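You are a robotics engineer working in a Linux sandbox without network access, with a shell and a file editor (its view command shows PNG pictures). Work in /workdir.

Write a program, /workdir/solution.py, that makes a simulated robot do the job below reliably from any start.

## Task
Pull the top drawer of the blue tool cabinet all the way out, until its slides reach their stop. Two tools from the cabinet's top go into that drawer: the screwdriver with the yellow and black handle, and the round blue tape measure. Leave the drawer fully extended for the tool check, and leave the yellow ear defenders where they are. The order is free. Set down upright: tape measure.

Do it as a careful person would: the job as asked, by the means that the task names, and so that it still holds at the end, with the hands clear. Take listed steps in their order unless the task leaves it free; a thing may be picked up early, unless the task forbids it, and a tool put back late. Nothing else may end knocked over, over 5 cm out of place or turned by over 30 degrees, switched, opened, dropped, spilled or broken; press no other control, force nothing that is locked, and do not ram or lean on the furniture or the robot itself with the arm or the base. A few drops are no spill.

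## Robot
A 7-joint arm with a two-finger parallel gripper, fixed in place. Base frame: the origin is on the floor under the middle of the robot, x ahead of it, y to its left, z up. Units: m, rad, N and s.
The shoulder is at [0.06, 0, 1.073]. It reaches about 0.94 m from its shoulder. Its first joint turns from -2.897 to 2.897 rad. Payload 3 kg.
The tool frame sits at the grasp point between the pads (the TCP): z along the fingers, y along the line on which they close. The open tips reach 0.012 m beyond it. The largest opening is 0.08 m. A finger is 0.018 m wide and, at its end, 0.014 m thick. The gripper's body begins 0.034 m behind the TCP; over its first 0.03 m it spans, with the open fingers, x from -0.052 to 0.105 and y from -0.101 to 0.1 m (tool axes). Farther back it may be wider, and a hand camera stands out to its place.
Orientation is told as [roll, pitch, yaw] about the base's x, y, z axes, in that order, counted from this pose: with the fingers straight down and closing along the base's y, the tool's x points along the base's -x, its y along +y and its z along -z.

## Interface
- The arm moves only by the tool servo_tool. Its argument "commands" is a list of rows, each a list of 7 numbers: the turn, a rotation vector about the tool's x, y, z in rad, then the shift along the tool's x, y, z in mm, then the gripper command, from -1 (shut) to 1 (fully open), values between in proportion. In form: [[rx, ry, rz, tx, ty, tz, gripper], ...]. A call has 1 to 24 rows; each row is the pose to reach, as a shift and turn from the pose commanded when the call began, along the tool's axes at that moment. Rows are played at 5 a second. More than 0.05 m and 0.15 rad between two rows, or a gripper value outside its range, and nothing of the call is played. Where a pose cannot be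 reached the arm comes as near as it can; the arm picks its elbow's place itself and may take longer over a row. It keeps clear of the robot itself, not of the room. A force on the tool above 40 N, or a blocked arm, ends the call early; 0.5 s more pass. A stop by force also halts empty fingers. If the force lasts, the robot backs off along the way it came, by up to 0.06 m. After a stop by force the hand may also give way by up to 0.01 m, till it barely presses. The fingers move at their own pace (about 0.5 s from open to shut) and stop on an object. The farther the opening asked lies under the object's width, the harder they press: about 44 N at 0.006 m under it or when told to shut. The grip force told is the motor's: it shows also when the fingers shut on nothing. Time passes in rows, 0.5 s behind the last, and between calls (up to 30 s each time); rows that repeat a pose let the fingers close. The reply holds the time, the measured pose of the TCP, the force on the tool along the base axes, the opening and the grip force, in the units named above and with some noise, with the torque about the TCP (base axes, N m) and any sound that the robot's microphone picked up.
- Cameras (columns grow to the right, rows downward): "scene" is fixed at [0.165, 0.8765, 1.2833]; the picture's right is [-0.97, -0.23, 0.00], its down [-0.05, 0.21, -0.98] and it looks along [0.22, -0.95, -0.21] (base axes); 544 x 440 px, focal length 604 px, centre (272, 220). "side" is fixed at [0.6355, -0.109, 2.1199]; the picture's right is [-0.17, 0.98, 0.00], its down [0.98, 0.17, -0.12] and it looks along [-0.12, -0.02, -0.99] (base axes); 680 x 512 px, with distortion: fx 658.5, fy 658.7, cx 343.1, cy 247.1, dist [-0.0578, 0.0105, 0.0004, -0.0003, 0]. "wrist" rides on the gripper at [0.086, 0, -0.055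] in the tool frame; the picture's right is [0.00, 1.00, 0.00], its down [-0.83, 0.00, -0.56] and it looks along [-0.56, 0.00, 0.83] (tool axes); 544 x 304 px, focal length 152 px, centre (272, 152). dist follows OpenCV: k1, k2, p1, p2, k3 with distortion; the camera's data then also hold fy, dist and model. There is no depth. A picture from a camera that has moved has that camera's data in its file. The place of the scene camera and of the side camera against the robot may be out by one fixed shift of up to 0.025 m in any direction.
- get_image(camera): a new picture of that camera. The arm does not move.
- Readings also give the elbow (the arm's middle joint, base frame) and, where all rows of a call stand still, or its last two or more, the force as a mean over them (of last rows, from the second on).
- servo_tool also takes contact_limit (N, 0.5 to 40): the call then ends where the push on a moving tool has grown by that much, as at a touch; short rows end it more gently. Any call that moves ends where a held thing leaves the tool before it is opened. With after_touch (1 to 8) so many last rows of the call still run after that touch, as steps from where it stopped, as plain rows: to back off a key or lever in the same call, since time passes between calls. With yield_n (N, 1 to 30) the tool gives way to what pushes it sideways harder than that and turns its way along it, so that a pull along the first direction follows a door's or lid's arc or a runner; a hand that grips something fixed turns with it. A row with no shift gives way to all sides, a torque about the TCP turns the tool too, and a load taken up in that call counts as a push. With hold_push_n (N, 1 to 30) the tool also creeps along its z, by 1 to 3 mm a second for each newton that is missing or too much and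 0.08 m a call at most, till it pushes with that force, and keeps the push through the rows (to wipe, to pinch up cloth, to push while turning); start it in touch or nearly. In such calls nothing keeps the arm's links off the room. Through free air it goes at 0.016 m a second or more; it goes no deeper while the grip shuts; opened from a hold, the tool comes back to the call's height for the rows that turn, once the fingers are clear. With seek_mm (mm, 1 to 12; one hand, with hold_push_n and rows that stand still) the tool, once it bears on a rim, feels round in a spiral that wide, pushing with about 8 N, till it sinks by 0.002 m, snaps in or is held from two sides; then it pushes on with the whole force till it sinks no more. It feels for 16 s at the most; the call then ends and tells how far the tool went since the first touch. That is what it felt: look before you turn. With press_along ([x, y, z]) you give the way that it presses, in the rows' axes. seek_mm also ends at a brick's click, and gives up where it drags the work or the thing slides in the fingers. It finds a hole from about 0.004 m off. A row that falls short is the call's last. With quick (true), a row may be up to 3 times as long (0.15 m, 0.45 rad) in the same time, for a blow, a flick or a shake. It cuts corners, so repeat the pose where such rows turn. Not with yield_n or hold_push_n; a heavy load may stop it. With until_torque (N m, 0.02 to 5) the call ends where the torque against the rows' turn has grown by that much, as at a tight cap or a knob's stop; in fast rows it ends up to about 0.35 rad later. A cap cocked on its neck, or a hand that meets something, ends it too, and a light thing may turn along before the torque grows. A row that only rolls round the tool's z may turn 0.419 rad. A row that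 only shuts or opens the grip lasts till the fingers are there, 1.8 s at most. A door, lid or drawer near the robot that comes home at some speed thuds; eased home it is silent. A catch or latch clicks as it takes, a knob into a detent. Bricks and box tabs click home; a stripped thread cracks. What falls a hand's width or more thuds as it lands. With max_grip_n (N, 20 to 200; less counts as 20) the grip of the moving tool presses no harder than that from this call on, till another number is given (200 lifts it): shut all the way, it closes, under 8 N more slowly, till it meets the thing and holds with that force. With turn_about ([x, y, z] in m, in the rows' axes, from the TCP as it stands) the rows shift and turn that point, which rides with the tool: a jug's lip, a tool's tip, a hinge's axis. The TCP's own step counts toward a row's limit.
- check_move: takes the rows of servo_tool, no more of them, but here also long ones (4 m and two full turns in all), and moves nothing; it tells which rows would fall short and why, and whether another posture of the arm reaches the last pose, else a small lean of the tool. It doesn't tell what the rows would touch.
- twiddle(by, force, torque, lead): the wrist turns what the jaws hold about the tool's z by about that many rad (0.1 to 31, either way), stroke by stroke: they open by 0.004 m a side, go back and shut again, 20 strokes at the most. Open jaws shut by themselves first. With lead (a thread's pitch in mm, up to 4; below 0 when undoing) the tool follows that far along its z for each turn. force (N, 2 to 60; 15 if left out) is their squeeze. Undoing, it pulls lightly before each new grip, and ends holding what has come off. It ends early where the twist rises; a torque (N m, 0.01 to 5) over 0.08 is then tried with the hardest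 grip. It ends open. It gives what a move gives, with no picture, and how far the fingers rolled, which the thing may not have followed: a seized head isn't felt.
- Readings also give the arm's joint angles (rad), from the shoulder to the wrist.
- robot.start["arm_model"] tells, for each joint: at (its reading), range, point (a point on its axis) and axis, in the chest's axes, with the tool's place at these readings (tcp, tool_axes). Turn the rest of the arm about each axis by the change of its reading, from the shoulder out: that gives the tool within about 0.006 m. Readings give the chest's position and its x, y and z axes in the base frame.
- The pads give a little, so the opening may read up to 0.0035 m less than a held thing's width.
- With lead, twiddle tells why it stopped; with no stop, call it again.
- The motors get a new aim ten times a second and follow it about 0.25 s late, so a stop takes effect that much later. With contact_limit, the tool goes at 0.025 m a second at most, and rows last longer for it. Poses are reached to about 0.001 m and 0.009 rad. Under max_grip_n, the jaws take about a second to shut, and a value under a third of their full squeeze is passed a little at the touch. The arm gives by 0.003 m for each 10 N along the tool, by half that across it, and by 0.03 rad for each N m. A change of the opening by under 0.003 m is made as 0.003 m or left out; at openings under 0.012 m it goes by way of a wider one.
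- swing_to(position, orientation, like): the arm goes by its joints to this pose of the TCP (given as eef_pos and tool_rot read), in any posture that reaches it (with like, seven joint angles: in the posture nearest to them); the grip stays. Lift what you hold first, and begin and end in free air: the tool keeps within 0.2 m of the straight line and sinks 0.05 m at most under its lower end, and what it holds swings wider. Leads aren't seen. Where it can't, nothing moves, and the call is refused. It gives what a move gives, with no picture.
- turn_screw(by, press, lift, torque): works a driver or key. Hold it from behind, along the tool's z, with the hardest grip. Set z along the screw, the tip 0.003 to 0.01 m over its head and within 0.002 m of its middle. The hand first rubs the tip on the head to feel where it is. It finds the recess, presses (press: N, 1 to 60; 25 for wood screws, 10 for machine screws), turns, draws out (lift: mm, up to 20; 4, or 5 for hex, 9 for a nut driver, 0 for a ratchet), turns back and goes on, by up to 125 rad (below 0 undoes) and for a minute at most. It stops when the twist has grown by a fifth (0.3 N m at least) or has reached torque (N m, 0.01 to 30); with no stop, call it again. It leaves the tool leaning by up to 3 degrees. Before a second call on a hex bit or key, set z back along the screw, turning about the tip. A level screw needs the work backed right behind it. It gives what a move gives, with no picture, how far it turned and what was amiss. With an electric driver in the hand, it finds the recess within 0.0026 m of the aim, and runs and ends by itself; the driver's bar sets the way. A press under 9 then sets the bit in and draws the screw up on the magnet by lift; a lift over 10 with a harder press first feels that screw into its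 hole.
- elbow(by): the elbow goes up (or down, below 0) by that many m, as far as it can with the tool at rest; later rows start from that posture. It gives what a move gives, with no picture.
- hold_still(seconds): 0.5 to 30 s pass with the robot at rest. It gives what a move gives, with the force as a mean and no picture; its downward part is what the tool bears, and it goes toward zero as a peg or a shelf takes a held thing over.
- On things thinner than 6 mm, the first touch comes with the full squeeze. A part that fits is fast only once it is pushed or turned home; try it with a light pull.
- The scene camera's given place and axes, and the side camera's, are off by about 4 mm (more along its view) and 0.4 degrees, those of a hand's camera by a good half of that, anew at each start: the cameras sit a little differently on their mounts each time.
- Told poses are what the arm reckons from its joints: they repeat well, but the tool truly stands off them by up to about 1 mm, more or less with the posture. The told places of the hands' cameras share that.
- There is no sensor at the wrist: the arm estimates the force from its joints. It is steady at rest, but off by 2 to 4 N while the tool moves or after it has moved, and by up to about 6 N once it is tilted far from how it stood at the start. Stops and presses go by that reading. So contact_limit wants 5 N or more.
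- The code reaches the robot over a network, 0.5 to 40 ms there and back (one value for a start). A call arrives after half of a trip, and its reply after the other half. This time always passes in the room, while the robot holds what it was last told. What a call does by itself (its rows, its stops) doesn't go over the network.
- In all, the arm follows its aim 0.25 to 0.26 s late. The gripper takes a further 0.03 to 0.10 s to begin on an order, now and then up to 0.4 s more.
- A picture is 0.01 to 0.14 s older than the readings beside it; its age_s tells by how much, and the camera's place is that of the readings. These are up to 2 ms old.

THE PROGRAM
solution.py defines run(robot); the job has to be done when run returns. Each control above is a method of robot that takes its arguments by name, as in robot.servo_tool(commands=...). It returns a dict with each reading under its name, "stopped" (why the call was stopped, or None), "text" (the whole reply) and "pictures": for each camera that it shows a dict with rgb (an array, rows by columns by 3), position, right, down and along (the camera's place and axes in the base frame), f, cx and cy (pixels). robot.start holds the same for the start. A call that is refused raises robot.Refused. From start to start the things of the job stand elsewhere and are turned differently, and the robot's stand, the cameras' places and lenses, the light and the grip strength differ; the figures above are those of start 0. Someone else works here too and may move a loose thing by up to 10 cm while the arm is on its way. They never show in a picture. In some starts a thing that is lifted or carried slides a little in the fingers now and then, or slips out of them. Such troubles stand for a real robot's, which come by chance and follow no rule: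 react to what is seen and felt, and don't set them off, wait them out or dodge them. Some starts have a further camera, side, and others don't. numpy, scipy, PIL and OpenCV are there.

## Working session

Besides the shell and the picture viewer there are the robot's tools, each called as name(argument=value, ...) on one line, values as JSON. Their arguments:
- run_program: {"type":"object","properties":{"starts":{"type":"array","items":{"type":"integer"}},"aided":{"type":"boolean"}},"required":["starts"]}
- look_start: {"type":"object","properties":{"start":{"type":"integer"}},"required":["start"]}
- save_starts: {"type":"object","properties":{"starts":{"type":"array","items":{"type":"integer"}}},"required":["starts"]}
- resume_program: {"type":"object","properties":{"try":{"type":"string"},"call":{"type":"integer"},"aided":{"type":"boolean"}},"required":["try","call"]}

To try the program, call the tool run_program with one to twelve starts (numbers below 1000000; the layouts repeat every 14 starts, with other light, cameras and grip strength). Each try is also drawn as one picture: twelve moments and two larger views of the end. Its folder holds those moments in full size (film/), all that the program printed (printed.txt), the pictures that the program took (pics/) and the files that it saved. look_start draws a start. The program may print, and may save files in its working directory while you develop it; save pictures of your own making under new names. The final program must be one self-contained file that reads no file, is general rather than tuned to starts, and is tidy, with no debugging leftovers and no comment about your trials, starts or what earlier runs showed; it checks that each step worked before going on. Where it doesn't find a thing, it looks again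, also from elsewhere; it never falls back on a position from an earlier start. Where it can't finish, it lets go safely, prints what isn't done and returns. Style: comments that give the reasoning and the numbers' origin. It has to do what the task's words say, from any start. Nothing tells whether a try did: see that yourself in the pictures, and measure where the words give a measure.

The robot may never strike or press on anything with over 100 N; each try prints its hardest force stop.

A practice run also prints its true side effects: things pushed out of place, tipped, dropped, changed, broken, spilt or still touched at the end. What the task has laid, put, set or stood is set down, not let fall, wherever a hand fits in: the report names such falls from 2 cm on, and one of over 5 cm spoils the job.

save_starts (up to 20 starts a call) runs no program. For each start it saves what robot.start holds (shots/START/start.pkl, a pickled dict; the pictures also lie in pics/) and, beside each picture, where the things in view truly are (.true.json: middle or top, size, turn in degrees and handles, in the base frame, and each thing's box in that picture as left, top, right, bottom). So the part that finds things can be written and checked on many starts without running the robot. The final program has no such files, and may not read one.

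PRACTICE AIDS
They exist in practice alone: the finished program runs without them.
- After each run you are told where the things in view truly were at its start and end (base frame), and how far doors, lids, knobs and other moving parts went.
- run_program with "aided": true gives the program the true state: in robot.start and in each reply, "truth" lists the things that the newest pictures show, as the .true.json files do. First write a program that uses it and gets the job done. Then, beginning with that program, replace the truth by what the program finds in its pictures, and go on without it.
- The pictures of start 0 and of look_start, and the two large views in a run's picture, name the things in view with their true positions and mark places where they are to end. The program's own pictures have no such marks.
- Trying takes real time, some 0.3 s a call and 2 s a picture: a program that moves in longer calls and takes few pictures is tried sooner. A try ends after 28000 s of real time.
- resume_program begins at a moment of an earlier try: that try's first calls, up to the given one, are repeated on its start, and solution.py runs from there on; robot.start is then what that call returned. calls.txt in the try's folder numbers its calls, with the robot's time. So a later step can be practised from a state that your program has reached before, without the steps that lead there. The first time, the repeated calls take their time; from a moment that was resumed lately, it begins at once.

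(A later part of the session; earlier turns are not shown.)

```bash
cd /workdir && for s in 2 4 5 6; do echo "=== $s"; grep -v "swing\|    fit" runs/009_start$s/printed.txt | cut -c1-300 | head -70; done
```

```text
=== 2
mount [1.4 0.4 1.2]
cabinet [ 0.631 -0.133] 134.9
#12 survey ext 0.0000 [ 0.631 -0.133] {} contents 13112 cpu 2
  #17 feel left 0.0007 {} [ 0.232  0.527 -0.031  2.154 -2.098  1.312  1.183]
  #18 shut 0.0238
  #20 stopped: stopped in row 6: the force on the tool changed by as much as was asked; the commanded pose now lies on the ro | at [0.4291, 0.2377, 0.9161] F [1.4, 2.3, 0.9] open 0.0238
  #20 feel left 0.0192 {'limit': 12, 'expected': 0.021} [ 0.696  0.452  0.372  2.351 -1.379  1.812  1.25 ]
    search ear defenders 0.47 [ 0.905 -0.204  1.001] up 1
    search ear defenders 0.25 [ 0.353 -0.381  0.893] up 1
    search screwdriver 0.75 [ 0.674 -0.52   0.975] up 1
    search screwdriver -0.07 [ 0.437 -0.189  0.867] up 1
    search tape measure 0.56 [ 0.677 -0.18   0.993] up 1
    search tape measure -0.05 [0.552 0.293 0.886] up 0
#35 survey ext 0.3745 [ 0.631 -0.133] {'ear defenders': ([0.905, -0.204, 1.001], -23), 'screwdriver': ([0.674, -0.52, 0.975], 63), 'tape measure': ([0.677, -0.18, 0.993], -28)} contents 738 cpu 13
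  #41 approach tape measure [ 0.678 -0.179  0.993] corr [0.312 1.25  0.   ] -0.0 dir [-0.259  0.    -0.966] at [2.588 0.    9.659] lift 0.04 from [-0.0648, -0.001, 0.9935, -2.8407] goal [0.2801, -0.0449, 0.8855, -2.8798]
  #43 feel left 0.0014 {} [-0.113  0.534 -0.232  1.464  0.159  1.421 -3.028]
  #44 shut 0.0319
  #45 stopped: stopped in row 4: the held thing left the tool; the commanded pose is now the measured one | at [0.6801, -0.1801, 1.0427] F [-0.8, 1.0, 0.2] open 0.0
Setback: the arm did not get where it was sent (stopped in row 4: the held thing left the tool; the commanded pose is now the measured one); looking again.
#60 survey ext 0.3745 [ 0.631 -0.133] {'ear defenders': ([0.904, -0.203, 1.001], -23), 'screwdriver': ([0.674, -0.52, 0.975], 63), 'tape measure': ([0.68, -0.18, 0.993], -27)} contents 731 cpu 19
  #66 approach tape measure [ 0.682 -0.181  0.993] corr [ 2.813 -0.313  0.   ] 0.4 dir [ 0.  0. -1.] at [ 0.  0. 10.] lift 0.04 from [-0.0696, -0.0028, 0.9935, -2.8248] goal [0.2651, -0.1798, 0.8855, 2.8799]
  #68 feel left 0.0006 {} [-0.518  0.372  0.265  1.756 -0.113  1.026 -2.885]
  #69 shut 0.0319
     #72 true in hand tape measure [-1.967  0.19  11.192] {'yaw': -27.0, 'tilt': 0, 'foot_top_z': [0.999, 1.066]}
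  #72 slide [0. 0. 0.] [0. 0. 0.] 0.0319
     #75 true in hand tape measure [-1.504  0.276 11.004] {'yaw': -60.0, 'tilt': 1, 'foot_top_z': [0.999, 1.067]}
  #75 slide [0. 0. 0.] [0. 0. 0.] 0.0319
  #77 stopped: stopped in row 10: the force on the tool changed by as much as was asked; the commanded pose now lies on the r | at [0.5722, 0.181, 0.8961] F [-0.4, 4.0, -3.2] open 0.0319
  #77 feel left 0.0256 {'expected': 0.028} [-0.11   0.272  0.445  2.246 -0.194  0.651 -1.613]
#93 survey ext 0.3745 [ 0.631 -0.133] {'ear defenders': ([0.905, -0.204, 1.001], -23), 'screwdriver': ([0.674, -0.52, 0.975], 63), 'tape measure': ([0.572, 0.182, 0.886], -61)} contents 742 cpu 26
  #99 approach screwdriver [ 0.675 -0.519  0.975] corr [1.385 1.204 0.   ] -1.3 dir [-0.    -0.12  -0.993] at [6.    0.958 7.942] lift 0.04 from [-0.3042, 0.2411, 0.9755, -1.285] goal [0.085, -0.1044, 0.8675, 0.0002]
  #101 feel left 0.0010 {} [-0.686  0.906 -0.024  0.937  0.045  1.183  1.361]
  #102 shut 0.0319
     #105 true in hand flat screwdriver [53.678 -0.021  8.75  -6.736  0.177  8.895] {'yaw': 61.0, 'tilt': 1, 'foot_top_z': [0.999, 1.03]}
  #105 slide [0. 0. 0.] [0. 0. 0.] 0.0319
  #106 stopped: stopped in row 5: the held thing left the tool; the commanded pose is now the measured one | at [0.6665, -0.4388, 1.0237] F [1.0, 1.6, 0.9] open 0.0
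Setback: the arm did not get where it was sent (stopped in row 5: the held thing left the tool; the commanded pose is now the measured one); looking again.
#121 survey ext 0.3745 [ 0.631 -0.133] {'ear defenders': ([0.906, -0.203, 1.001], -24), 'screwdriver': ([0.676, -0.491, 0.975], 70), 'tape measure': ([0.572, 0.182, 0.886], -60)} contents 612 cpu 30
  #127 approach screwdriver [ 0.679 -0.49   0.975] corr [2.973 0.878 0.   ] -1.3 dir [-0.259  0.    -0.966] at [ 7.294 -0.     4.83 ] lift 0.04 from [-0.2866, 0.2187, 0.9755, -1.1523] goal [0.115, -0.1192, 0.8675, 0.0001]
  #129 feel left 0.0006 {} [-0.429  0.894 -0.312  1.005 -0.01   1.199 -1.819]
  #130 shut 0.0331
     #133 true in hand flat screwdriver [-51.926   0.758  -8.629   6.808   0.236   6.866] {'yaw': 70.0, 'tilt': 23, 'foot_top_z': [0.994, 1.036]}
  #133 slide [0. 0. 0.] [0. 0. 0.] 0.0331
     #136 true in hand flat screwdriver [-52.638   0.769  -8.28    6.28    0.119   6.798] {'yaw': 135.0, 'tilt': 23, 'foot_top_z': [0.991, 1.035]}
  #136 slide [0. 0. 0.] [0. 0. 0.] 0.0331
  #138 stopped: stopped in row 10: the force on the tool changed by as much as was asked; the commanded pose now lies on the r | at [0.6305, 0.0385, 0.8722] F [-0.3, 3.9, 1.1] open 0.0331
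  #138 feel left 0.0249 {'expected': 0.028} [ 0.157  0.332 -0.08   2.244 -0.428  0.431 -1.894]
    search tape measure -0.00 [ 0.345 -0.429  0.993] up 1
    search tape measure 0.42 [0.573 0.181 0.885] up 1
#154 survey ext 0.3745 [ 0.631 -0.133] {'ear defenders': ([0.905, -0.203, 1.001], -23), 'screwdriver': ([0.637, 0.031, 0.867], 138), 'tape measure': ([0.573, 0.181, 0.885], -62)} contents 752 cpu 41
Done: the drawer is out at its stop, with the screwdriver and the upright tape measure in it.
=== 4
mount [ 1.8 -0.4 -8.8]
solution.py:170: RuntimeWarning: divide by zero encountered in divide
  STEEL: ramp(abs(np.log((light + 10) / (around + 10))), 0.09, 0.30),
cabinet [0.489 0.399] -179.91
#12 survey ext 0.0000 [0.489 0.399] {} contents 13112 cpu 2
  #17 feel left 0.0010 {} [ 1.176  0.511 -0.031  2.189 -1.953  1.386  1.164]
  #18 shut 0.0239
  #20 stopped: stopped in row 6: the force on the tool changed by as much as was asked; the commanded pose now lies on the ro | at [0.0846, 0.4597, 0.9162] F [-0.5, 3.5, 3.8] open 0.0239
  #20 feel left 0.0199 {'limit': 12, 'expected': 0.021} [ 1.611  0.548  0.382  2.183 -1.302  1.904  1.21 ]
    search ear defenders 0.39 [0.8   0.499 1.001] up 1
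    search ear defenders 0.40 [0.528 0.706 0.893] up 1
    search screwdriver 0.40 [0.844 0.519 0.975] up 1
    search screwdriver -0.19 [0.394 0.221 0.867] up 1
    search tape measure 0.37 [0.812 0.195 0.993] up 1
    search tape measure -0.08 [0.533 0.124 0.885] up 1
#35 survey ext 0.3725 [0.489 0.4  ] {'ear defenders': ([0.528, 0.706, 0.893], 154), 'screwdriver': ([0.844, 0.519, 0.975], 22), 'tape measure': ([0.812, 0.195, 0.993], 148)} contents 713 cpu 13
Setback: the screwdriver is no longer where it was; looking again.
    search ear defenders 0.39 [0.8   0.499 1.001] up 1
    search ear defenders 0.41 [0.518 0.72  0.893] up 1
    search screwdriver 0.38 [0.845 0.52  0.975] up 1
    search screwdriver -0.21 [0.394 0.224 0.867] up 1
    search tape measure 0.38 [0.811 0.195 0.993] up 1
    search tape measure 0.01 [0.54  0.052 0.885] up 1
#54 survey ext 0.3735 [0.49 0.4 ] {'ear defenders': ([0.518, 0.72, 0.893], 161), 'screwdriver': ([0.845, 0.52, 0.975], 18), 'tape measure': ([0.811, 0.195, 0.993], 148)} contents 704 cpu 27
Setback: the screwdriver is no longer where it was; looking again.
    search ear defenders 0.38 [0.8   0.498 1.001] up 1
    search ear defenders 0.39 [0.513 0.717 0.893] up 1
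    search screwdriver 0.38 [0.845 0.522 0.975] up 1
    search screwdriver -0.21 [0.393 0.22  0.867] up 1
    search tape measure 0.38 [0.811 0.194 0.993] up 1
    search tape measure -0.02 [0.524 0.091 0.885] up 1
#73 survey ext 0.3735 [0.49 0.4 ] {'ear defenders': ([0.513, 0.717, 0.893], 163), 'screwdriver': ([0.845, 0.522, 0.975], 18), 'tape measure': ([0.811, 0.194, 0.993], 148)} contents 717 cpu 41
Setback: the arm has no way to get there; looking again.
    search ear defenders 0.39 [0.8   0.496 1.001] up 1
    search ear defenders 0.39 [0.523 0.718 0.893] up 1
    search screwdriver 0.40 [0.845 0.521 0.975] up 1
    search screwdriver -0.23 [0.394 0.22  0.867] up 1
    search tape measure 0.39 [0.81  0.195 0.993] up 1
    search tape measure -0.10 [0.534 0.119 0.885] up 1
#85 survey ext 0.3735 [0.489 0.4  ] {'ear defenders': ([0.523, 0.718, 0.893], 158), 'screwdriver': ([0.845, 0.521, 0.975], 18), 'tape measure': ([0.81, 0.195, 0.993], 148)} contents 710 cpu 53
Setback: the arm has no way to get there; looking again.
    search ear defenders 0.38 [0.8   0.497 1.001] up 1
    search ear defenders 0.39 [0.511 0.717 0.893] up 1
    search screwdriver 0.40 [0.845 0.521 0.975] up 1
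    search screwdriver -0.22 [0.394 0.224 0.867] up 1
    search tape measure 0.38 [0.81  0.195 0.993] up 1
    search tape measure -0.09 [0.535 0.124 0.885] up 1
#97 survey ext 0.3725 [0.489 0.4  ] {'ear defenders': ([0.511, 0.717, 0.893], 164), 'screwdriver': ([0.845, 0.521, 0.975], 17), 'tape measure': ([0.81, 0.195, 0.993], 148)} contents 677 cpu 65
  #103 approach tape measure [0.809 0.195 0.993] corr [-1.808  0.101  0.   ] -2.7 dir [-0.259  0.    -0.966] at [2.588 0.    9.659] lift 0.04 from [-0.3192, 0.2057, 0.9935, -0.604] goal [0.13, -0.1795, 0.8855, 0.5238]
  #105 feel left 0.0010 {} [ 0.506  0.716 -0.3    1.274 -0.012  1.011  0.902]
  #106 shut 0.0323
  #107 stopped: stopped in row 4: the held thing left the tool; the commanded pose is now the measured one | at [0.8064, 0.1954, 1.0434] F [-1.8, 0.6, 0.9] open 0.0
Setback: the arm did not get where it was sent (stopped in row 4: the held thing left the tool; the commanded pose is now the measured one); looking again.
    search ear defenders 0.38 [0.801 0.498 1.001] up 1
    search ear defenders 0.16 [0.505 0.112 0.893] up 1
    search screwdriver 0.77 [0.61  0.195 0.975] up 1
    search screwdriver -0.20 [0.394 0.225 0.867] up 1
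    search tape measure 0.39 [0.809 0.194 0.993] up 1
    search tape measure -0.06 [0.534 0.099 0.885] up 1
#122 survey ext 0.3735 [0.489 0.4  ] {'ear defenders': ([0.801, 0.498, 1.001], 19), 'screwdriver': ([0.61, 0.195, 0.975], 119), 'tape measure': ([0.809, 0.194, 0.993], 145)} contents 666 cpu 80
  #128 approach tape measure [0.809 0.195 0.993] corr [0.257 1.478 0.   ] 2.2 dir [-0.259 -0.    -0.966] at [2.588 0.    9.659] lift 0.04 from [-0.3195, 0.2055, 0.9935, -0.5669] goal [0.2651, -0.1639, 0.8855, 0.0005]
  #130 feel left 0.0006 {} [ 0.475  0.703 -0.255  1.286 -0.035  0.997 -2.262]
  #131 shut 0.0319
     #134 true in hand tape measure [-1.2   -0.112  9.518] {'yaw': 148.0, 'tilt': 1, 'foot_top_z': [0.999, 1.067]}
  #134 slide [0. 0. 0.] [0. 0. 0.] 0.0319
     #138 true in hand tape measure [-0.99  -0.106  9.682] {'yaw': 180.0, 'tilt': 1, 'foot_top_z': [0.999, 1.067]}
  #138 slide [0. 0. 0.] [0. 0. 0.] 0.0319
  #140 stopped: stopped in row 10: the force on the tool changed by as much as was asked; the commanded pose now lies on the r | at [0.2216, 0.5643, 0.8951] F [-0.8, 0.4, -0.7] open 0.0319
  #140 feel left 0.0249 {'expected': 0.028} [ 1.192  0.347  0.141  2.112 -0.489  0.675 -1.438]
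    search ear defenders 0.42 [0.801 0.499 1.001] up 1
=== 5
solution.py:170: RuntimeWarning: divide by zero encountered in divide
  STEEL: ramp(abs(np.log((light + 10) / (around + 10))), 0.09, 0.30),
mount [ 1.  -1.8  0.8]
cabinet [0.541 0.3  ] -179.98
#12 survey ext 0.0005 [0.541 0.3  ] {} contents 13112 cpu 2
  #17 feel left 0.0007 {} [ 0.127  0.564  0.792  2.41  -2.379  1.627 -2.061]
  #18 shut 0.0241
  #20 stopped: stopped in row 6: the force on the tool changed by as much as was asked; the commanded pose now lies on the ro | at [0.1354, 0.3596, 0.9172] F [-0.2, 5.9, -7.5] open 0.0238
  #20 feel left 0.0189 {'limit': 12, 'expected': 0.021} [ 0.836  0.688  1.084  2.513 -1.457  2.204 -1.717]
  #27 refused the robot refused a call (it found no way there; nothing moved)
  #28 refused the robot refused a call (it found no way there; nothing moved)
  #29 refused the robot refused a call (it found no way there; nothing moved)
  #30 refused the robot refused a call (it found no way there; nothing moved)
    search ear defenders 0.49 [0.93  0.401 1.001] up 1
    search ear defenders 0.13 [0.568 0.012 0.893] up 1
    search screwdriver 0.68 [0.722 0.028 0.975] up 1
    search screwdriver 0.00 [ 0.401 -0.005  0.867] up 1
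    search tape measure 0.52 [0.605 0.227 0.993] up 1
    search tape measure -0.27 [0.454 0.099 0.885] up 1
#39 survey ext 0.3735 [0.541 0.3  ] {'ear defenders': ([0.93, 0.401, 1.001], 19), 'screwdriver': ([0.722, 0.028, 0.975], 27), 'tape measure': ([0.605, 0.227, 0.993], -71)} contents 789 cpu 12
  #45 approach tape measure [0.605 0.227 0.993] corr [-0.     0.313  0.   ] 0.9 dir [ 0.  0. -1.] at [-0.  0. 10.] lift 0.04 from [-0.0637, 0.0721, 0.9935, 1.9166] goal [0.1601, -0.2251, 0.8855, 2.8798]
  #47 feel left 0.0005 {} [ 0.147  0.204  0.262  1.993 -0.068  0.955 -1.477]
  #48 shut 0.0322
     #51 true in hand tape measure [-0.436 -0.264 10.3  ] {'yaw': -71.0, 'tilt': 0, 'foot_top_z': [0.999, 1.067]}
  #51 slide [0. 0. 0.] [0. 0. 0.] 0.0322
     #54 true in hand tape measure [-0.359  0.223 10.5  ] {'yaw': -16.0, 'tilt': 0, 'foot_top_z': [0.999, 1.067]}
  #54 slide [0. 0. 0.] [0. 0. 0.] 0.0322
  #56 stopped: stopped in row 10: the force on the tool changed by as much as was asked; the commanded pose now lies on the r | at [0.3811, 0.5247, 0.8959] F [-0.5, -0.6, -3.6] open 0.0319
  #56 feel left 0.0254 {'expected': 0.028} [ 0.569  0.473  0.478  1.96  -0.302  0.778 -1.665]
  #61 refused the robot refused a call (it found no way there; nothing moved)
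  #62 refused the robot refused a call (it found no way there; nothing moved)
#74 survey ext 0.3750 [0.541 0.3  ] {'ear defenders': ([0.932, 0.402, 1.001], 20), 'screwdriver': ([0.723, 0.028, 0.975], 27), 'tape measure': ([0.38, 0.524, 0.886], -16)} contents 532 cpu 18
  #80 approach screwdriver [0.724 0.027 0.975] corr [ 0.979 -0.709  0.   ] -0.9 dir [ 0.  0. -1.] at [ 6. -0.  2.] lift 0.04 from [-0.1824, 0.2726, 0.9755, -2.6866] goal [0.19, -0.0895, 0.8675, -2.3562]
  #82 feel left 0.0006 {} [ 0.04   0.459  0.005  1.674 -0.002  1.011 -0.41 ]
  #83 shut 0.0328
     #86 true in hand flat screwdriver [-53.66    0.531   2.006   6.715   0.191   2.886] {'yaw': 27.0, 'tilt': 1, 'foot_top_z': [1.0, 1.032]}
  #86 slide [0. 0. 0.] [0. 0. 0.] 0.0328
     #89 true in hand flat screwdriver [-53.031   0.736   2.503   7.071  -0.175   2.499] {'yaw': 46.0, 'tilt': 1, 'foot_top_z': [1.001, 1.033]}
  #89 slide [0. 0. 0.] [0. 0. 0.] 0.0328
  #91 stopped: stopped in row 10: the force on the tool changed by as much as was asked; the commanded pose now lies on the r | at [0.3555, 0.3938, 0.8692] F [-2.2, -1.9, 0.7] open 0.0328
  #91 feel left 0.0247 {'expected': 0.028} [ 0.501  0.209  0.41   2.424 -0.157  0.529  0.257]
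#107 survey ext 0.3750 [0.541 0.3  ] {'ear defenders': ([0.931, 0.402, 1.001], 21), 'screwdriver': ([0.349, 0.386, 0.867], 45), 'tape measure': ([0.38, 0.524, 0.886], -17)} contents 531 cpu 22
Done: the drawer is out at its stop, with the screwdriver and the upright tape measure in it.
=== 6
mount [0.2 1.4 2. ]
cabinet [0.392 0.498] 179.99
#12 survey ext 0.0000 [0.392 0.498] {} contents 13112 cpu 2
  #17 feel left 0.0008 {} [ 1.527  0.531 -0.169  2.168 -1.71   1.41   1.147]
  #18 shut 0.024
  #20 stopped: stopped in row 7: the force on the tool changed by as much as was asked; the commanded pose now lies on the ro | at [-0.0134, 0.4976, 0.9163] F [4.8, 0.1, 0.3] open 0.024
  #20 feel left 0.0197 {'limit': 12, 'expected': 0.021} [ 1.906  0.682  0.243  1.895 -1.178  1.972  1.115]
    search ear defenders 0.44 [0.744 0.601 1.001] up 1
    search ear defenders 0.15 [0.414 0.205 0.893] up 1
    search screwdriver 0.79 [0.586 0.407 0.975] up 1
    search screwdriver -0.16 [0.296 0.328 0.867] up 1
    search tape measure 0.58 [0.501 0.575 0.993] up 1
    search tape measure -0.08 [0.435 0.293 0.885] up 1
#35 survey ext 0.3750 [0.392 0.498] {'ear defenders': ([0.744, 0.601, 1.001], 16), 'screwdriver': ([0.586, 0.407, 0.975], 23), 'tape measure': ([0.501, 0.575, 0.993], -139)} contents 554 cpu 12
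  #41 approach tape measure [0.501 0.575 0.993] corr [-0.312 -0.312  0.   ] -3.1 dir [ 0.  0. -1.] at [-0.  0. 10.] lift 0.04 from [-0.1094, -0.0774, 0.9935, 0.6607] goal [0.2799, -0.226, 0.8855, 3.1411]
  #43 feel left 0.0008 {} [ 1.372  0.717 -0.648  1.335  0.431  1.227  0.04 ]
  #44 shut 0.032
     #47 true in hand tape measure [-0.119 -1.13  10.308] {'yaw': -142.0, 'tilt': 1, 'foot_top_z': [0.998, 1.067]}
  #47 slide [0. 0. 0.] [0. 0. 0.] 0.032
     #51 true in hand tape measure [ 1.755  0.458 11.005] {'yaw': 0.0, 'tilt': 1, 'foot_top_z': [0.999, 1.067]}
  #51 slide [0. 0. 0.] [0. 0. 0.] 0.032
  #53 stopped: stopped in row 9: the force on the tool changed by as much as was asked; the commanded pose now lies on the ro | at [0.112, 0.7243, 0.896] F [-0.2, -0.1, 0.0] open 0.032
  #53 feel left 0.0255 {'expected': 0.028} [ 1.613  0.744 -0.147  1.431  0.117  0.97  -1.703]
    search tape measure 0.01 [0.795 0.635 0.993] up 1
    search tape measure 0.41 [0.114 0.727 0.885] up 1
#69 survey ext 0.3750 [0.392 0.498] {'ear defenders': ([0.744, 0.602, 1.001], 19), 'screwdriver': ([0.587, 0.407, 0.975], 23), 'tape measure': ([0.114, 0.727, 0.885], -4)} contents 535 cpu 25
  #75 approach screwdriver [0.587 0.407 0.975] corr [-0.019  0.043  0.   ] 0.4 dir [ 0.  0. -1.] at [6. 0. 2.] lift 0.04 from [-0.1953, 0.0916, 0.9755, -2.7247] goal [0.1749, -0.0892, 0.8675, -2.0946]
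  #77 feel left 0.0009 {} [ 0.67   0.464 -0.016  1.667  0.014  1.016  0.23 ]
  #78 shut 0.0
Setback: the screwdriver is not between the jaws; looking again.
    search screwdriver 0.79 [0.682 0.415 0.975] up 1
    search screwdriver -0.19 [0.295 0.327 0.867] up 1
    search tape measure 0.01 [0.811 0.648 0.976] up 0
    search tape measure 0.42 [0.114 0.726 0.885] up 1
#93 survey ext 0.3750 [0.392 0.498] {'ear defenders': ([0.743, 0.603, 1.001], 21), 'screwdriver': ([0.682, 0.415, 0.975], 26), 'tape measure': ([0.114, 0.726, 0.885], -1)} contents 548 cpu 37
  #99 approach screwdriver [0.682 0.415 0.975] corr [0.604 0.042 0.   ] 0.4 dir [ 0.  0. -1.] at [ 6. -0.  2.] lift 0.06 from [-0.2906, 0.0836, 0.9755, -2.677] goal [0.1899, -0.0742, 0.8675, -2.3555]
  #101 feel left 0.0003 {} [ 0.393  0.78   0.3    1.176 -0.223  1.213  0.225]
  #102 shut 0.0327
     #105 true in hand flat screwdriver [-53.046  -0.614   2.037   7.328  -0.594   2.218] {'yaw': 27.0, 'tilt': 1, 'foot_top_z': [1.018, 1.051]}
  #105 slide [0. 0. 0.] [0. 0. 0.] 0.0327
     #108 true in hand flat screwdriver [-53.123  -0.323   2.835   6.276  -0.824   2.134] {'yaw': 45.0, 'tilt': 1, 'foot_top_z': [1.017, 1.05]}
  #108 slide [0. 0. 0.] [0. 0. 0.] 0.0327
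  #110 stopped: stopped in row 10: the force on the tool changed by as much as was asked; the commanded pose now lies on the r | at [0.2065, 0.5776, 0.8694] F [-0.7, -2.7, 0.2] open 0.0327
  #110 feel left 0.0249 {'expected': 0.028} [ 0.826  0.485  0.508  2.039 -0.36   0.702  0.777]
    search tape measure 0.01 [0.81  0.643 0.976] up 0
    search tape measure 0.40 [0.114 0.726 0.885] up 1
#126 survey ext 0.3750 [0.392 0.498] {'ear defenders': ([0.743, 0.603, 1.001], 21), 'screwdriver': ([0.202, 0.571, 0.867], 45), 'tape measure': ([0.114, 0.726, 0.885], -2)} contents 534 cpu 48
Done: the drawer is out at its stop, with the screwdriver and the upright tape measure in it.
```

```bash
cd /workdir && grep -v "swing\|    fit\|search" runs/009_start0/printed.txt | cut -c1-250 | sed -n 30,70p; grep -v "swing\|    fit\|search" runs/009_start4/printed.txt | cut -c1-250 | sed -n 30,70p; sed -n 10,45p runs/009_start5/printed.txt | cut -c1-200 | grep -v "search\|fit"; python -c "
import pickle;s=pickle.load(open('shots/0/start.pkl','rb'));print(s['arm_model']['range'])"
```

```text
#105 survey ext 0.3750 [ 0.631 -0.134] {'ear defenders': ([0.888, 0.181, 0.893], 141), 'screwdriver': ([0.587, 0.095, 0.867], -15), 'tape measure': ([0.676, -0.435, 0.976], 16)} contents 681 cpu 47
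  #111 approach screwdriver [0.589 0.095 0.867] corr [1.562 0.    0.   ] 0.0 dir [ 0.  0. -1.] at [6. 0. 2.] lift 0.04 from [0.1918, -0.1327, 0.8675, -2.6241] goal [0.205, -0.15, 0.8675, -2.8798]
  #113 feel left 0.0008 {} [ 0.094  0.302  0.077  2.25  -0.044  0.592  0.471]
  #114 shut 0.0326
     #117 true in hand flat screwdriver [-53.788   1.197   2.892   6.107  -0.056   3.012] {'yaw': -15.0, 'tilt': 1, 'foot_top_z': [0.89, 0.922]}
  #117 slide [0. 0. 0.] [0. 0. 0.] 0.0326
     #120 true in hand flat screwdriver [-54.428   1.221   2.67    5.983   0.175   3.37 ] {'yaw': -29.0, 'tilt': 1, 'foot_top_z': [0.891, 0.923]}
  #120 slide [0. 0. 0.] [0. 0. 0.] 0.0326
  #121 stopped: stopped in row 6: the held thing left the tool; the commanded pose is now the measured one | at [0.5976, 0.1144, 0.8946] F [-0.1, -0.6, 3.4] open 0.0
  #122 stopped: stopped in row 3: the force on the tool changed by as much as was asked; the commanded pose now lies on the ro | at [0.5979, 0.1149, 0.8944] F [0.5, -1.8, -0.1] open 0.0
  #122 feel left 0.0499 {'expected': 0.028} [ 0.15   0.267  0.061  2.224 -0.035  0.651  0.761]
Setback: the screwdriver met something above the drawer's floor; looking again.
#137 survey ext 0.3750 [ 0.631 -0.134] {'ear defenders': ([0.887, 0.183, 0.893], 143), 'screwdriver': ([0.591, 0.118, 0.867], -30), 'tape measure': ([0.676, -0.435, 0.976], 14)} contents 693 cpu 58
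Setback: no grasp is within reach; looking again.
#149 survey ext 0.3750 [ 0.631 -0.134] {'ear defenders': ([0.89, 0.183, 0.893], 144), 'screwdriver': ([0.591, 0.117, 0.867], -30), 'tape measure': ([0.676, -0.434, 0.976], 18)} contents 665 cpu 67
Setback: no grasp is within reach; looking again.
#161 survey ext 0.3750 [ 0.631 -0.134] {'ear defenders': ([0.889, 0.183, 0.893], 142), 'screwdriver': ([0.591, 0.117, 0.867], -30), 'tape measure': ([0.676, -0.434, 0.976], 14)} contents 699 cpu 77
  #167 approach screwdriver [0.592 0.117 0.867] corr [ 1.25  -0.313  0.   ] -0.0 dir [ 0.  0. -1.] at [ 6. -0.  2.] lift 0.04 from [0.2049, -0.1507, 0.8675, -2.8748] goal [0.22, -0.165, 0.8675, -3.1415]
  #169 feel left 0.0002 {} [ 0.204  0.318  0.003  2.227 -0.002  0.599  0.73 ]
  #170 shut 0.0326
     #173 true in hand flat screwdriver [-48.284  -2.524  42.6    11.749  -2.207  42.6  ] {'yaw': -30.0, 'tilt': 22, 'foot_top_z': [0.846, 0.888]}
  #174 stopped: stopped in row 1: the held thing left the tool; the commanded pose is now the measured one | at [0.5973, 0.1141, 0.9096] F [-0.3, -3.0, -1.0] open 0.0
Setback: the arm did not get where it was sent (stopped in row 1: the held thing left the tool; the commanded pose is now the measured one); looking again.
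#187 survey ext 0.3750 [ 0.631 -0.135] {'ear defenders': ([0.865, 0.198, 0.893], 160), 'screwdriver': ([0.585, 0.118, 0.867], -30), 'tape measure': ([0.676, -0.435, 0.976], 16)} contents 695 cpu 87
Setback: no grasp is within reach; looking again.
#199 survey ext 0.3750 [ 0.631 -0.135] {'ear defenders': ([0.862, 0.197, 0.893], 160), 'screwdriver': ([0.586, 0.118, 0.867], -30), 'tape measure': ([0.676, -0.434, 0.976], 14)} contents 685 cpu 95
Setback: no grasp is within reach; looking again.
#211 survey ext 0.3750 [ 0.631 -0.135] {'ear defenders': ([0.862, 0.197, 0.893], 160), 'screwdriver': ([0.586, 0.118, 0.867], -30), 'tape measure': ([0.676, -0.435, 0.976], 17)} contents 683 cpu 103
Setback: no grasp is within reach; looking again.
#223 survey ext 0.3750 [ 0.631 -0.135] {'ear defenders': ([0.863, 0.198, 0.893], 160), 'screwdriver': ([0.586, 0.118, 0.867], -30), 'tape measure': ([0.676, -0.434, 0.976], 16)} contents 663 cpu 110
Setback: no grasp is within reach; looking again.
#235 survey ext 0.3750 [ 0.631 -0.134] {'ear defenders': ([0.863, 0.198, 0.893], 160), 'screwdriver': ([0.585, 0.118, 0.867], -30), 'tape measure': ([0.676, -0.435, 0.976], 13)} contents 646 cpu 118
Setback: no grasp is within reach; looking again.
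#247 survey ext 0.3750 [ 0.631 -0.134] {'ear defenders': ([0.864, 0.198, 0.893], 160), 'screwdriver': ([0.585, 0.117, 0.867], -30), 'tape measure': ([0.676, -0.435, 0.976], 16)} contents 686 cpu 127
Setback: no grasp is within reach; looking again.
#259 survey ext 0.3745 [ 0.631 -0.134] {'ear defenders': ([0.864, 0.199, 0.893], 161), 'screwdriver': ([0.586, 0.118, 0.867], -30), 'tape measure': ([0.676, -0.435, 0.976], 18)} contents 673 cpu 135
Not done: the tape measure is not upright in the drawer.
     #138 true in hand tape measure [-0.99  -0.106  9.682] {'yaw': 180.0, 'tilt': 1, 'foot_top_z': [0.999, 1.067]}
  #138 slide [0. 0. 0.] [0. 0. 0.] 0.0319
  #140 stopped: stopped in row 10: the force on the tool changed by as much as was asked; the commanded pose now lies on the r | at [0.2216, 0.5643, 0.8951] F [-0.8, 0.4, -0.7] open 0.0319
  #140 feel left 0.0249 {'expected': 0.028} [ 1.192  0.347  0.141  2.112 -0.489  0.675 -1.438]
#156 survey ext 0.3735 [0.489 0.4  ] {'ear defenders': ([0.801, 0.499, 1.001], 20), 'screwdriver': ([0.61, 0.195, 0.975], 119), 'tape measure': ([0.224, 0.565, 0.885], -176)} contents 651 cpu 88
  #162 approach screwdriver [0.61  0.198 0.975] corr [0.354 3.148 0.   ] -0.4 dir [ 0.  0. -1.] at [6. 0. 2.] lift 0.04 from [-0.1206, 0.2019, 0.9755, -1.0688] goal [0.1452, -0.1195, 0.8675, 0.262]
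  #164 stopped: stopped in row 13: the force on the tool changed by as much as was asked; the commanded pose now lies on the r | at [0.6077, 0.2035, 0.9969] F [-1.1, 0.5, 0.9] open 0.051
  #165 feel left 0.0003 {} [ 0.464  0.213 -0.112  2.047  0.031  0.883 -1.737]
  #166 shut 0.0
Setback: the screwdriver is not between the jaws; looking again.
#181 survey ext 0.3735 [0.489 0.4  ] {'ear defenders': ([0.801, 0.499, 1.001], 19), 'screwdriver': ([0.649, 0.245, 0.975], 127), 'tape measure': ([0.224, 0.565, 0.885], -175)} contents 686 cpu 93
  #187 approach screwdriver [0.649 0.248 0.975] corr [0.35  3.153 0.   ] -0.4 dir [ 0.  0. -1.] at [ 6. -0.  2.] lift 0.04 from [-0.1596, 0.152, 0.9755, -0.9264] goal [0.1301, -0.1049, 0.8675, -0.0002]
  #189 feel left 0.0010 {} [-0.033  0.4    0.487  1.826 -0.218  0.965 -1.669]
  #190 shut 0.0328
     #193 true in hand flat screwdriver [-53.804  -0.142   1.892   6.196  -0.1     2.012] {'yaw': 127.0, 'tilt': 22, 'foot_top_z': [0.994, 1.037]}
  #193 slide [0. 0. 0.] [0. 0. 0.] 0.0328
     #196 true in hand flat screwdriver [-53.192  -0.68    2.361   6.805  -0.587   1.181] {'yaw': 180.0, 'tilt': 19, 'foot_top_z': [0.994, 1.037]}
  #196 slide [0. 0. 0.] [0. 0. 0.] 0.0323
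  #198 stopped: stopped in row 10: the force on the tool changed by as much as was asked; the commanded pose now lies on the r | at [0.3539, 0.506, 0.8684] F [-1.5, -0.4, 1.1] open 0.0323
  #198 feel left 0.0239 {'expected': 0.028} [ 0.387  0.511  0.67   2.07  -0.478  0.717 -1.778]
#214 survey ext 0.3735 [0.489 0.4  ] {'ear defenders': ([0.801, 0.499, 1.001], 20), 'screwdriver': ([0.362, 0.505, 0.866], -178), 'tape measure': ([0.224, 0.565, 0.885], -175)} contents 681 cpu 98
Done: the drawer is out at its stop, with the screwdriver and the upright tape measure in it.
  #13 swing [ 0.08  -0.473  0.773  2.423 -1.77   0.764 -2.424] off 0.00
  #17 feel left 0.0007 {} [ 0.127  0.564  0.792  2.41  -2.379  1.627 -2.061]
  #18 shut 0.0241
  #20 stopped: stopped in row 6: the force on the tool changed by as much as was asked; the commanded pose now lies on the ro | at [0.1354, 0.3596, 0.9172] F [-0.2, 5.9, -7.5] open 0.0238
  #20 feel left 0.0189 {'limit': 12, 'expected': 0.021} [ 0.836  0.688  1.084  2.513 -1.457  2.204 -1.717]
  #24 swing [-0.002  1.415  2.199  1.957 -1.143  2.072 -3.382] off 0.05
  #27 refused the robot refused a call (it found no way there; nothing moved)
  #28 refused the robot refused a call (it found no way there; nothing moved)
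  #29 refused the robot refused a call (it found no way there; nothing moved)
  #30 refused the robot refused a call (it found no way there; nothing moved)
  #31 swing [-0.257 -0.627  0.648  2.262  0.361  1.414 -1.726] off 0.03
  #34 swing [ 0.014  0.208  0.578  1.417 -0.115  1.548  0.585] off 0.06
  #37 swing [-0.178  0.201  0.539  1.421 -0.105  1.553 -0.436] off 0.02
#39 survey ext 0.3735 [0.541 0.3  ] {'ear defenders': ([0.93, 0.401, 1.001], 19), 'screwdriver': ([0.722, 0.028, 0.975], 27), 'tape measure': ([0.605, 0.227, 0.993], -71)} contents 789 cpu 12
  #40 swing [ 0.143  0.098  0.265  1.791 -0.03   1.257 -1.485] off 0.05
  #45 approach tape measure [0.605 0.227 0.993] corr [-0.     0.313  0.   ] 0.9 dir [ 0.  0. -1.] at [-0.  0. 10.] lift 0.04 from [-0.0637, 0.0721, 0.9935, 1.9166] goal [0.1601, -0.2251, 0.8855, 2.879
  #47 feel left 0.0005 {} [ 0.147  0.204  0.262  1.993 -0.068  0.955 -1.477]
  #48 shut 0.0322
     #51 true in hand tape measure [-0.436 -0.264 10.3  ] {'yaw': -71.0, 'tilt': 0, 'foot_top_z': [0.999, 1.067]}
  #51 slide [0. 0. 0.] [0. 0. 0.] 0.0322
     #54 true in hand tape measure [-0.359  0.223 10.5  ] {'yaw': -16.0, 'tilt': 0, 'foot_top_z': [0.999, 1.067]}
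  #54 slide [0. 0. 0.] [0. 0. 0.] 0.0322
  #56 stopped: stopped in row 10: the force on the tool changed by as much as was asked; the commanded pose now lies on the r | at [0.3811, 0.5247, 0.8959] F [-0.5, -0.6, -3.6] open 0.0319
  #56 feel left 0.0254 {'expected': 0.028} [ 0.569  0.473  0.478  1.96  -0.302  0.778 -1.665]
  #61 refused the robot refused a call (it found no way there; nothing moved)
  #62 refused the robot refused a call (it found no way there; nothing moved)
  #63 swing [-0.045 -0.508  0.651  2.19   0.309  1.374  0.478] off 0.00
[[-2.86234, 2.86234], [-1.72788, 1.72788], [-2.86234, 2.86234], [0.10472, 3.03687], [-2.86234, 2.86234], [-0.57596, 3.12414], [-3.64774, 2.07694]]
```

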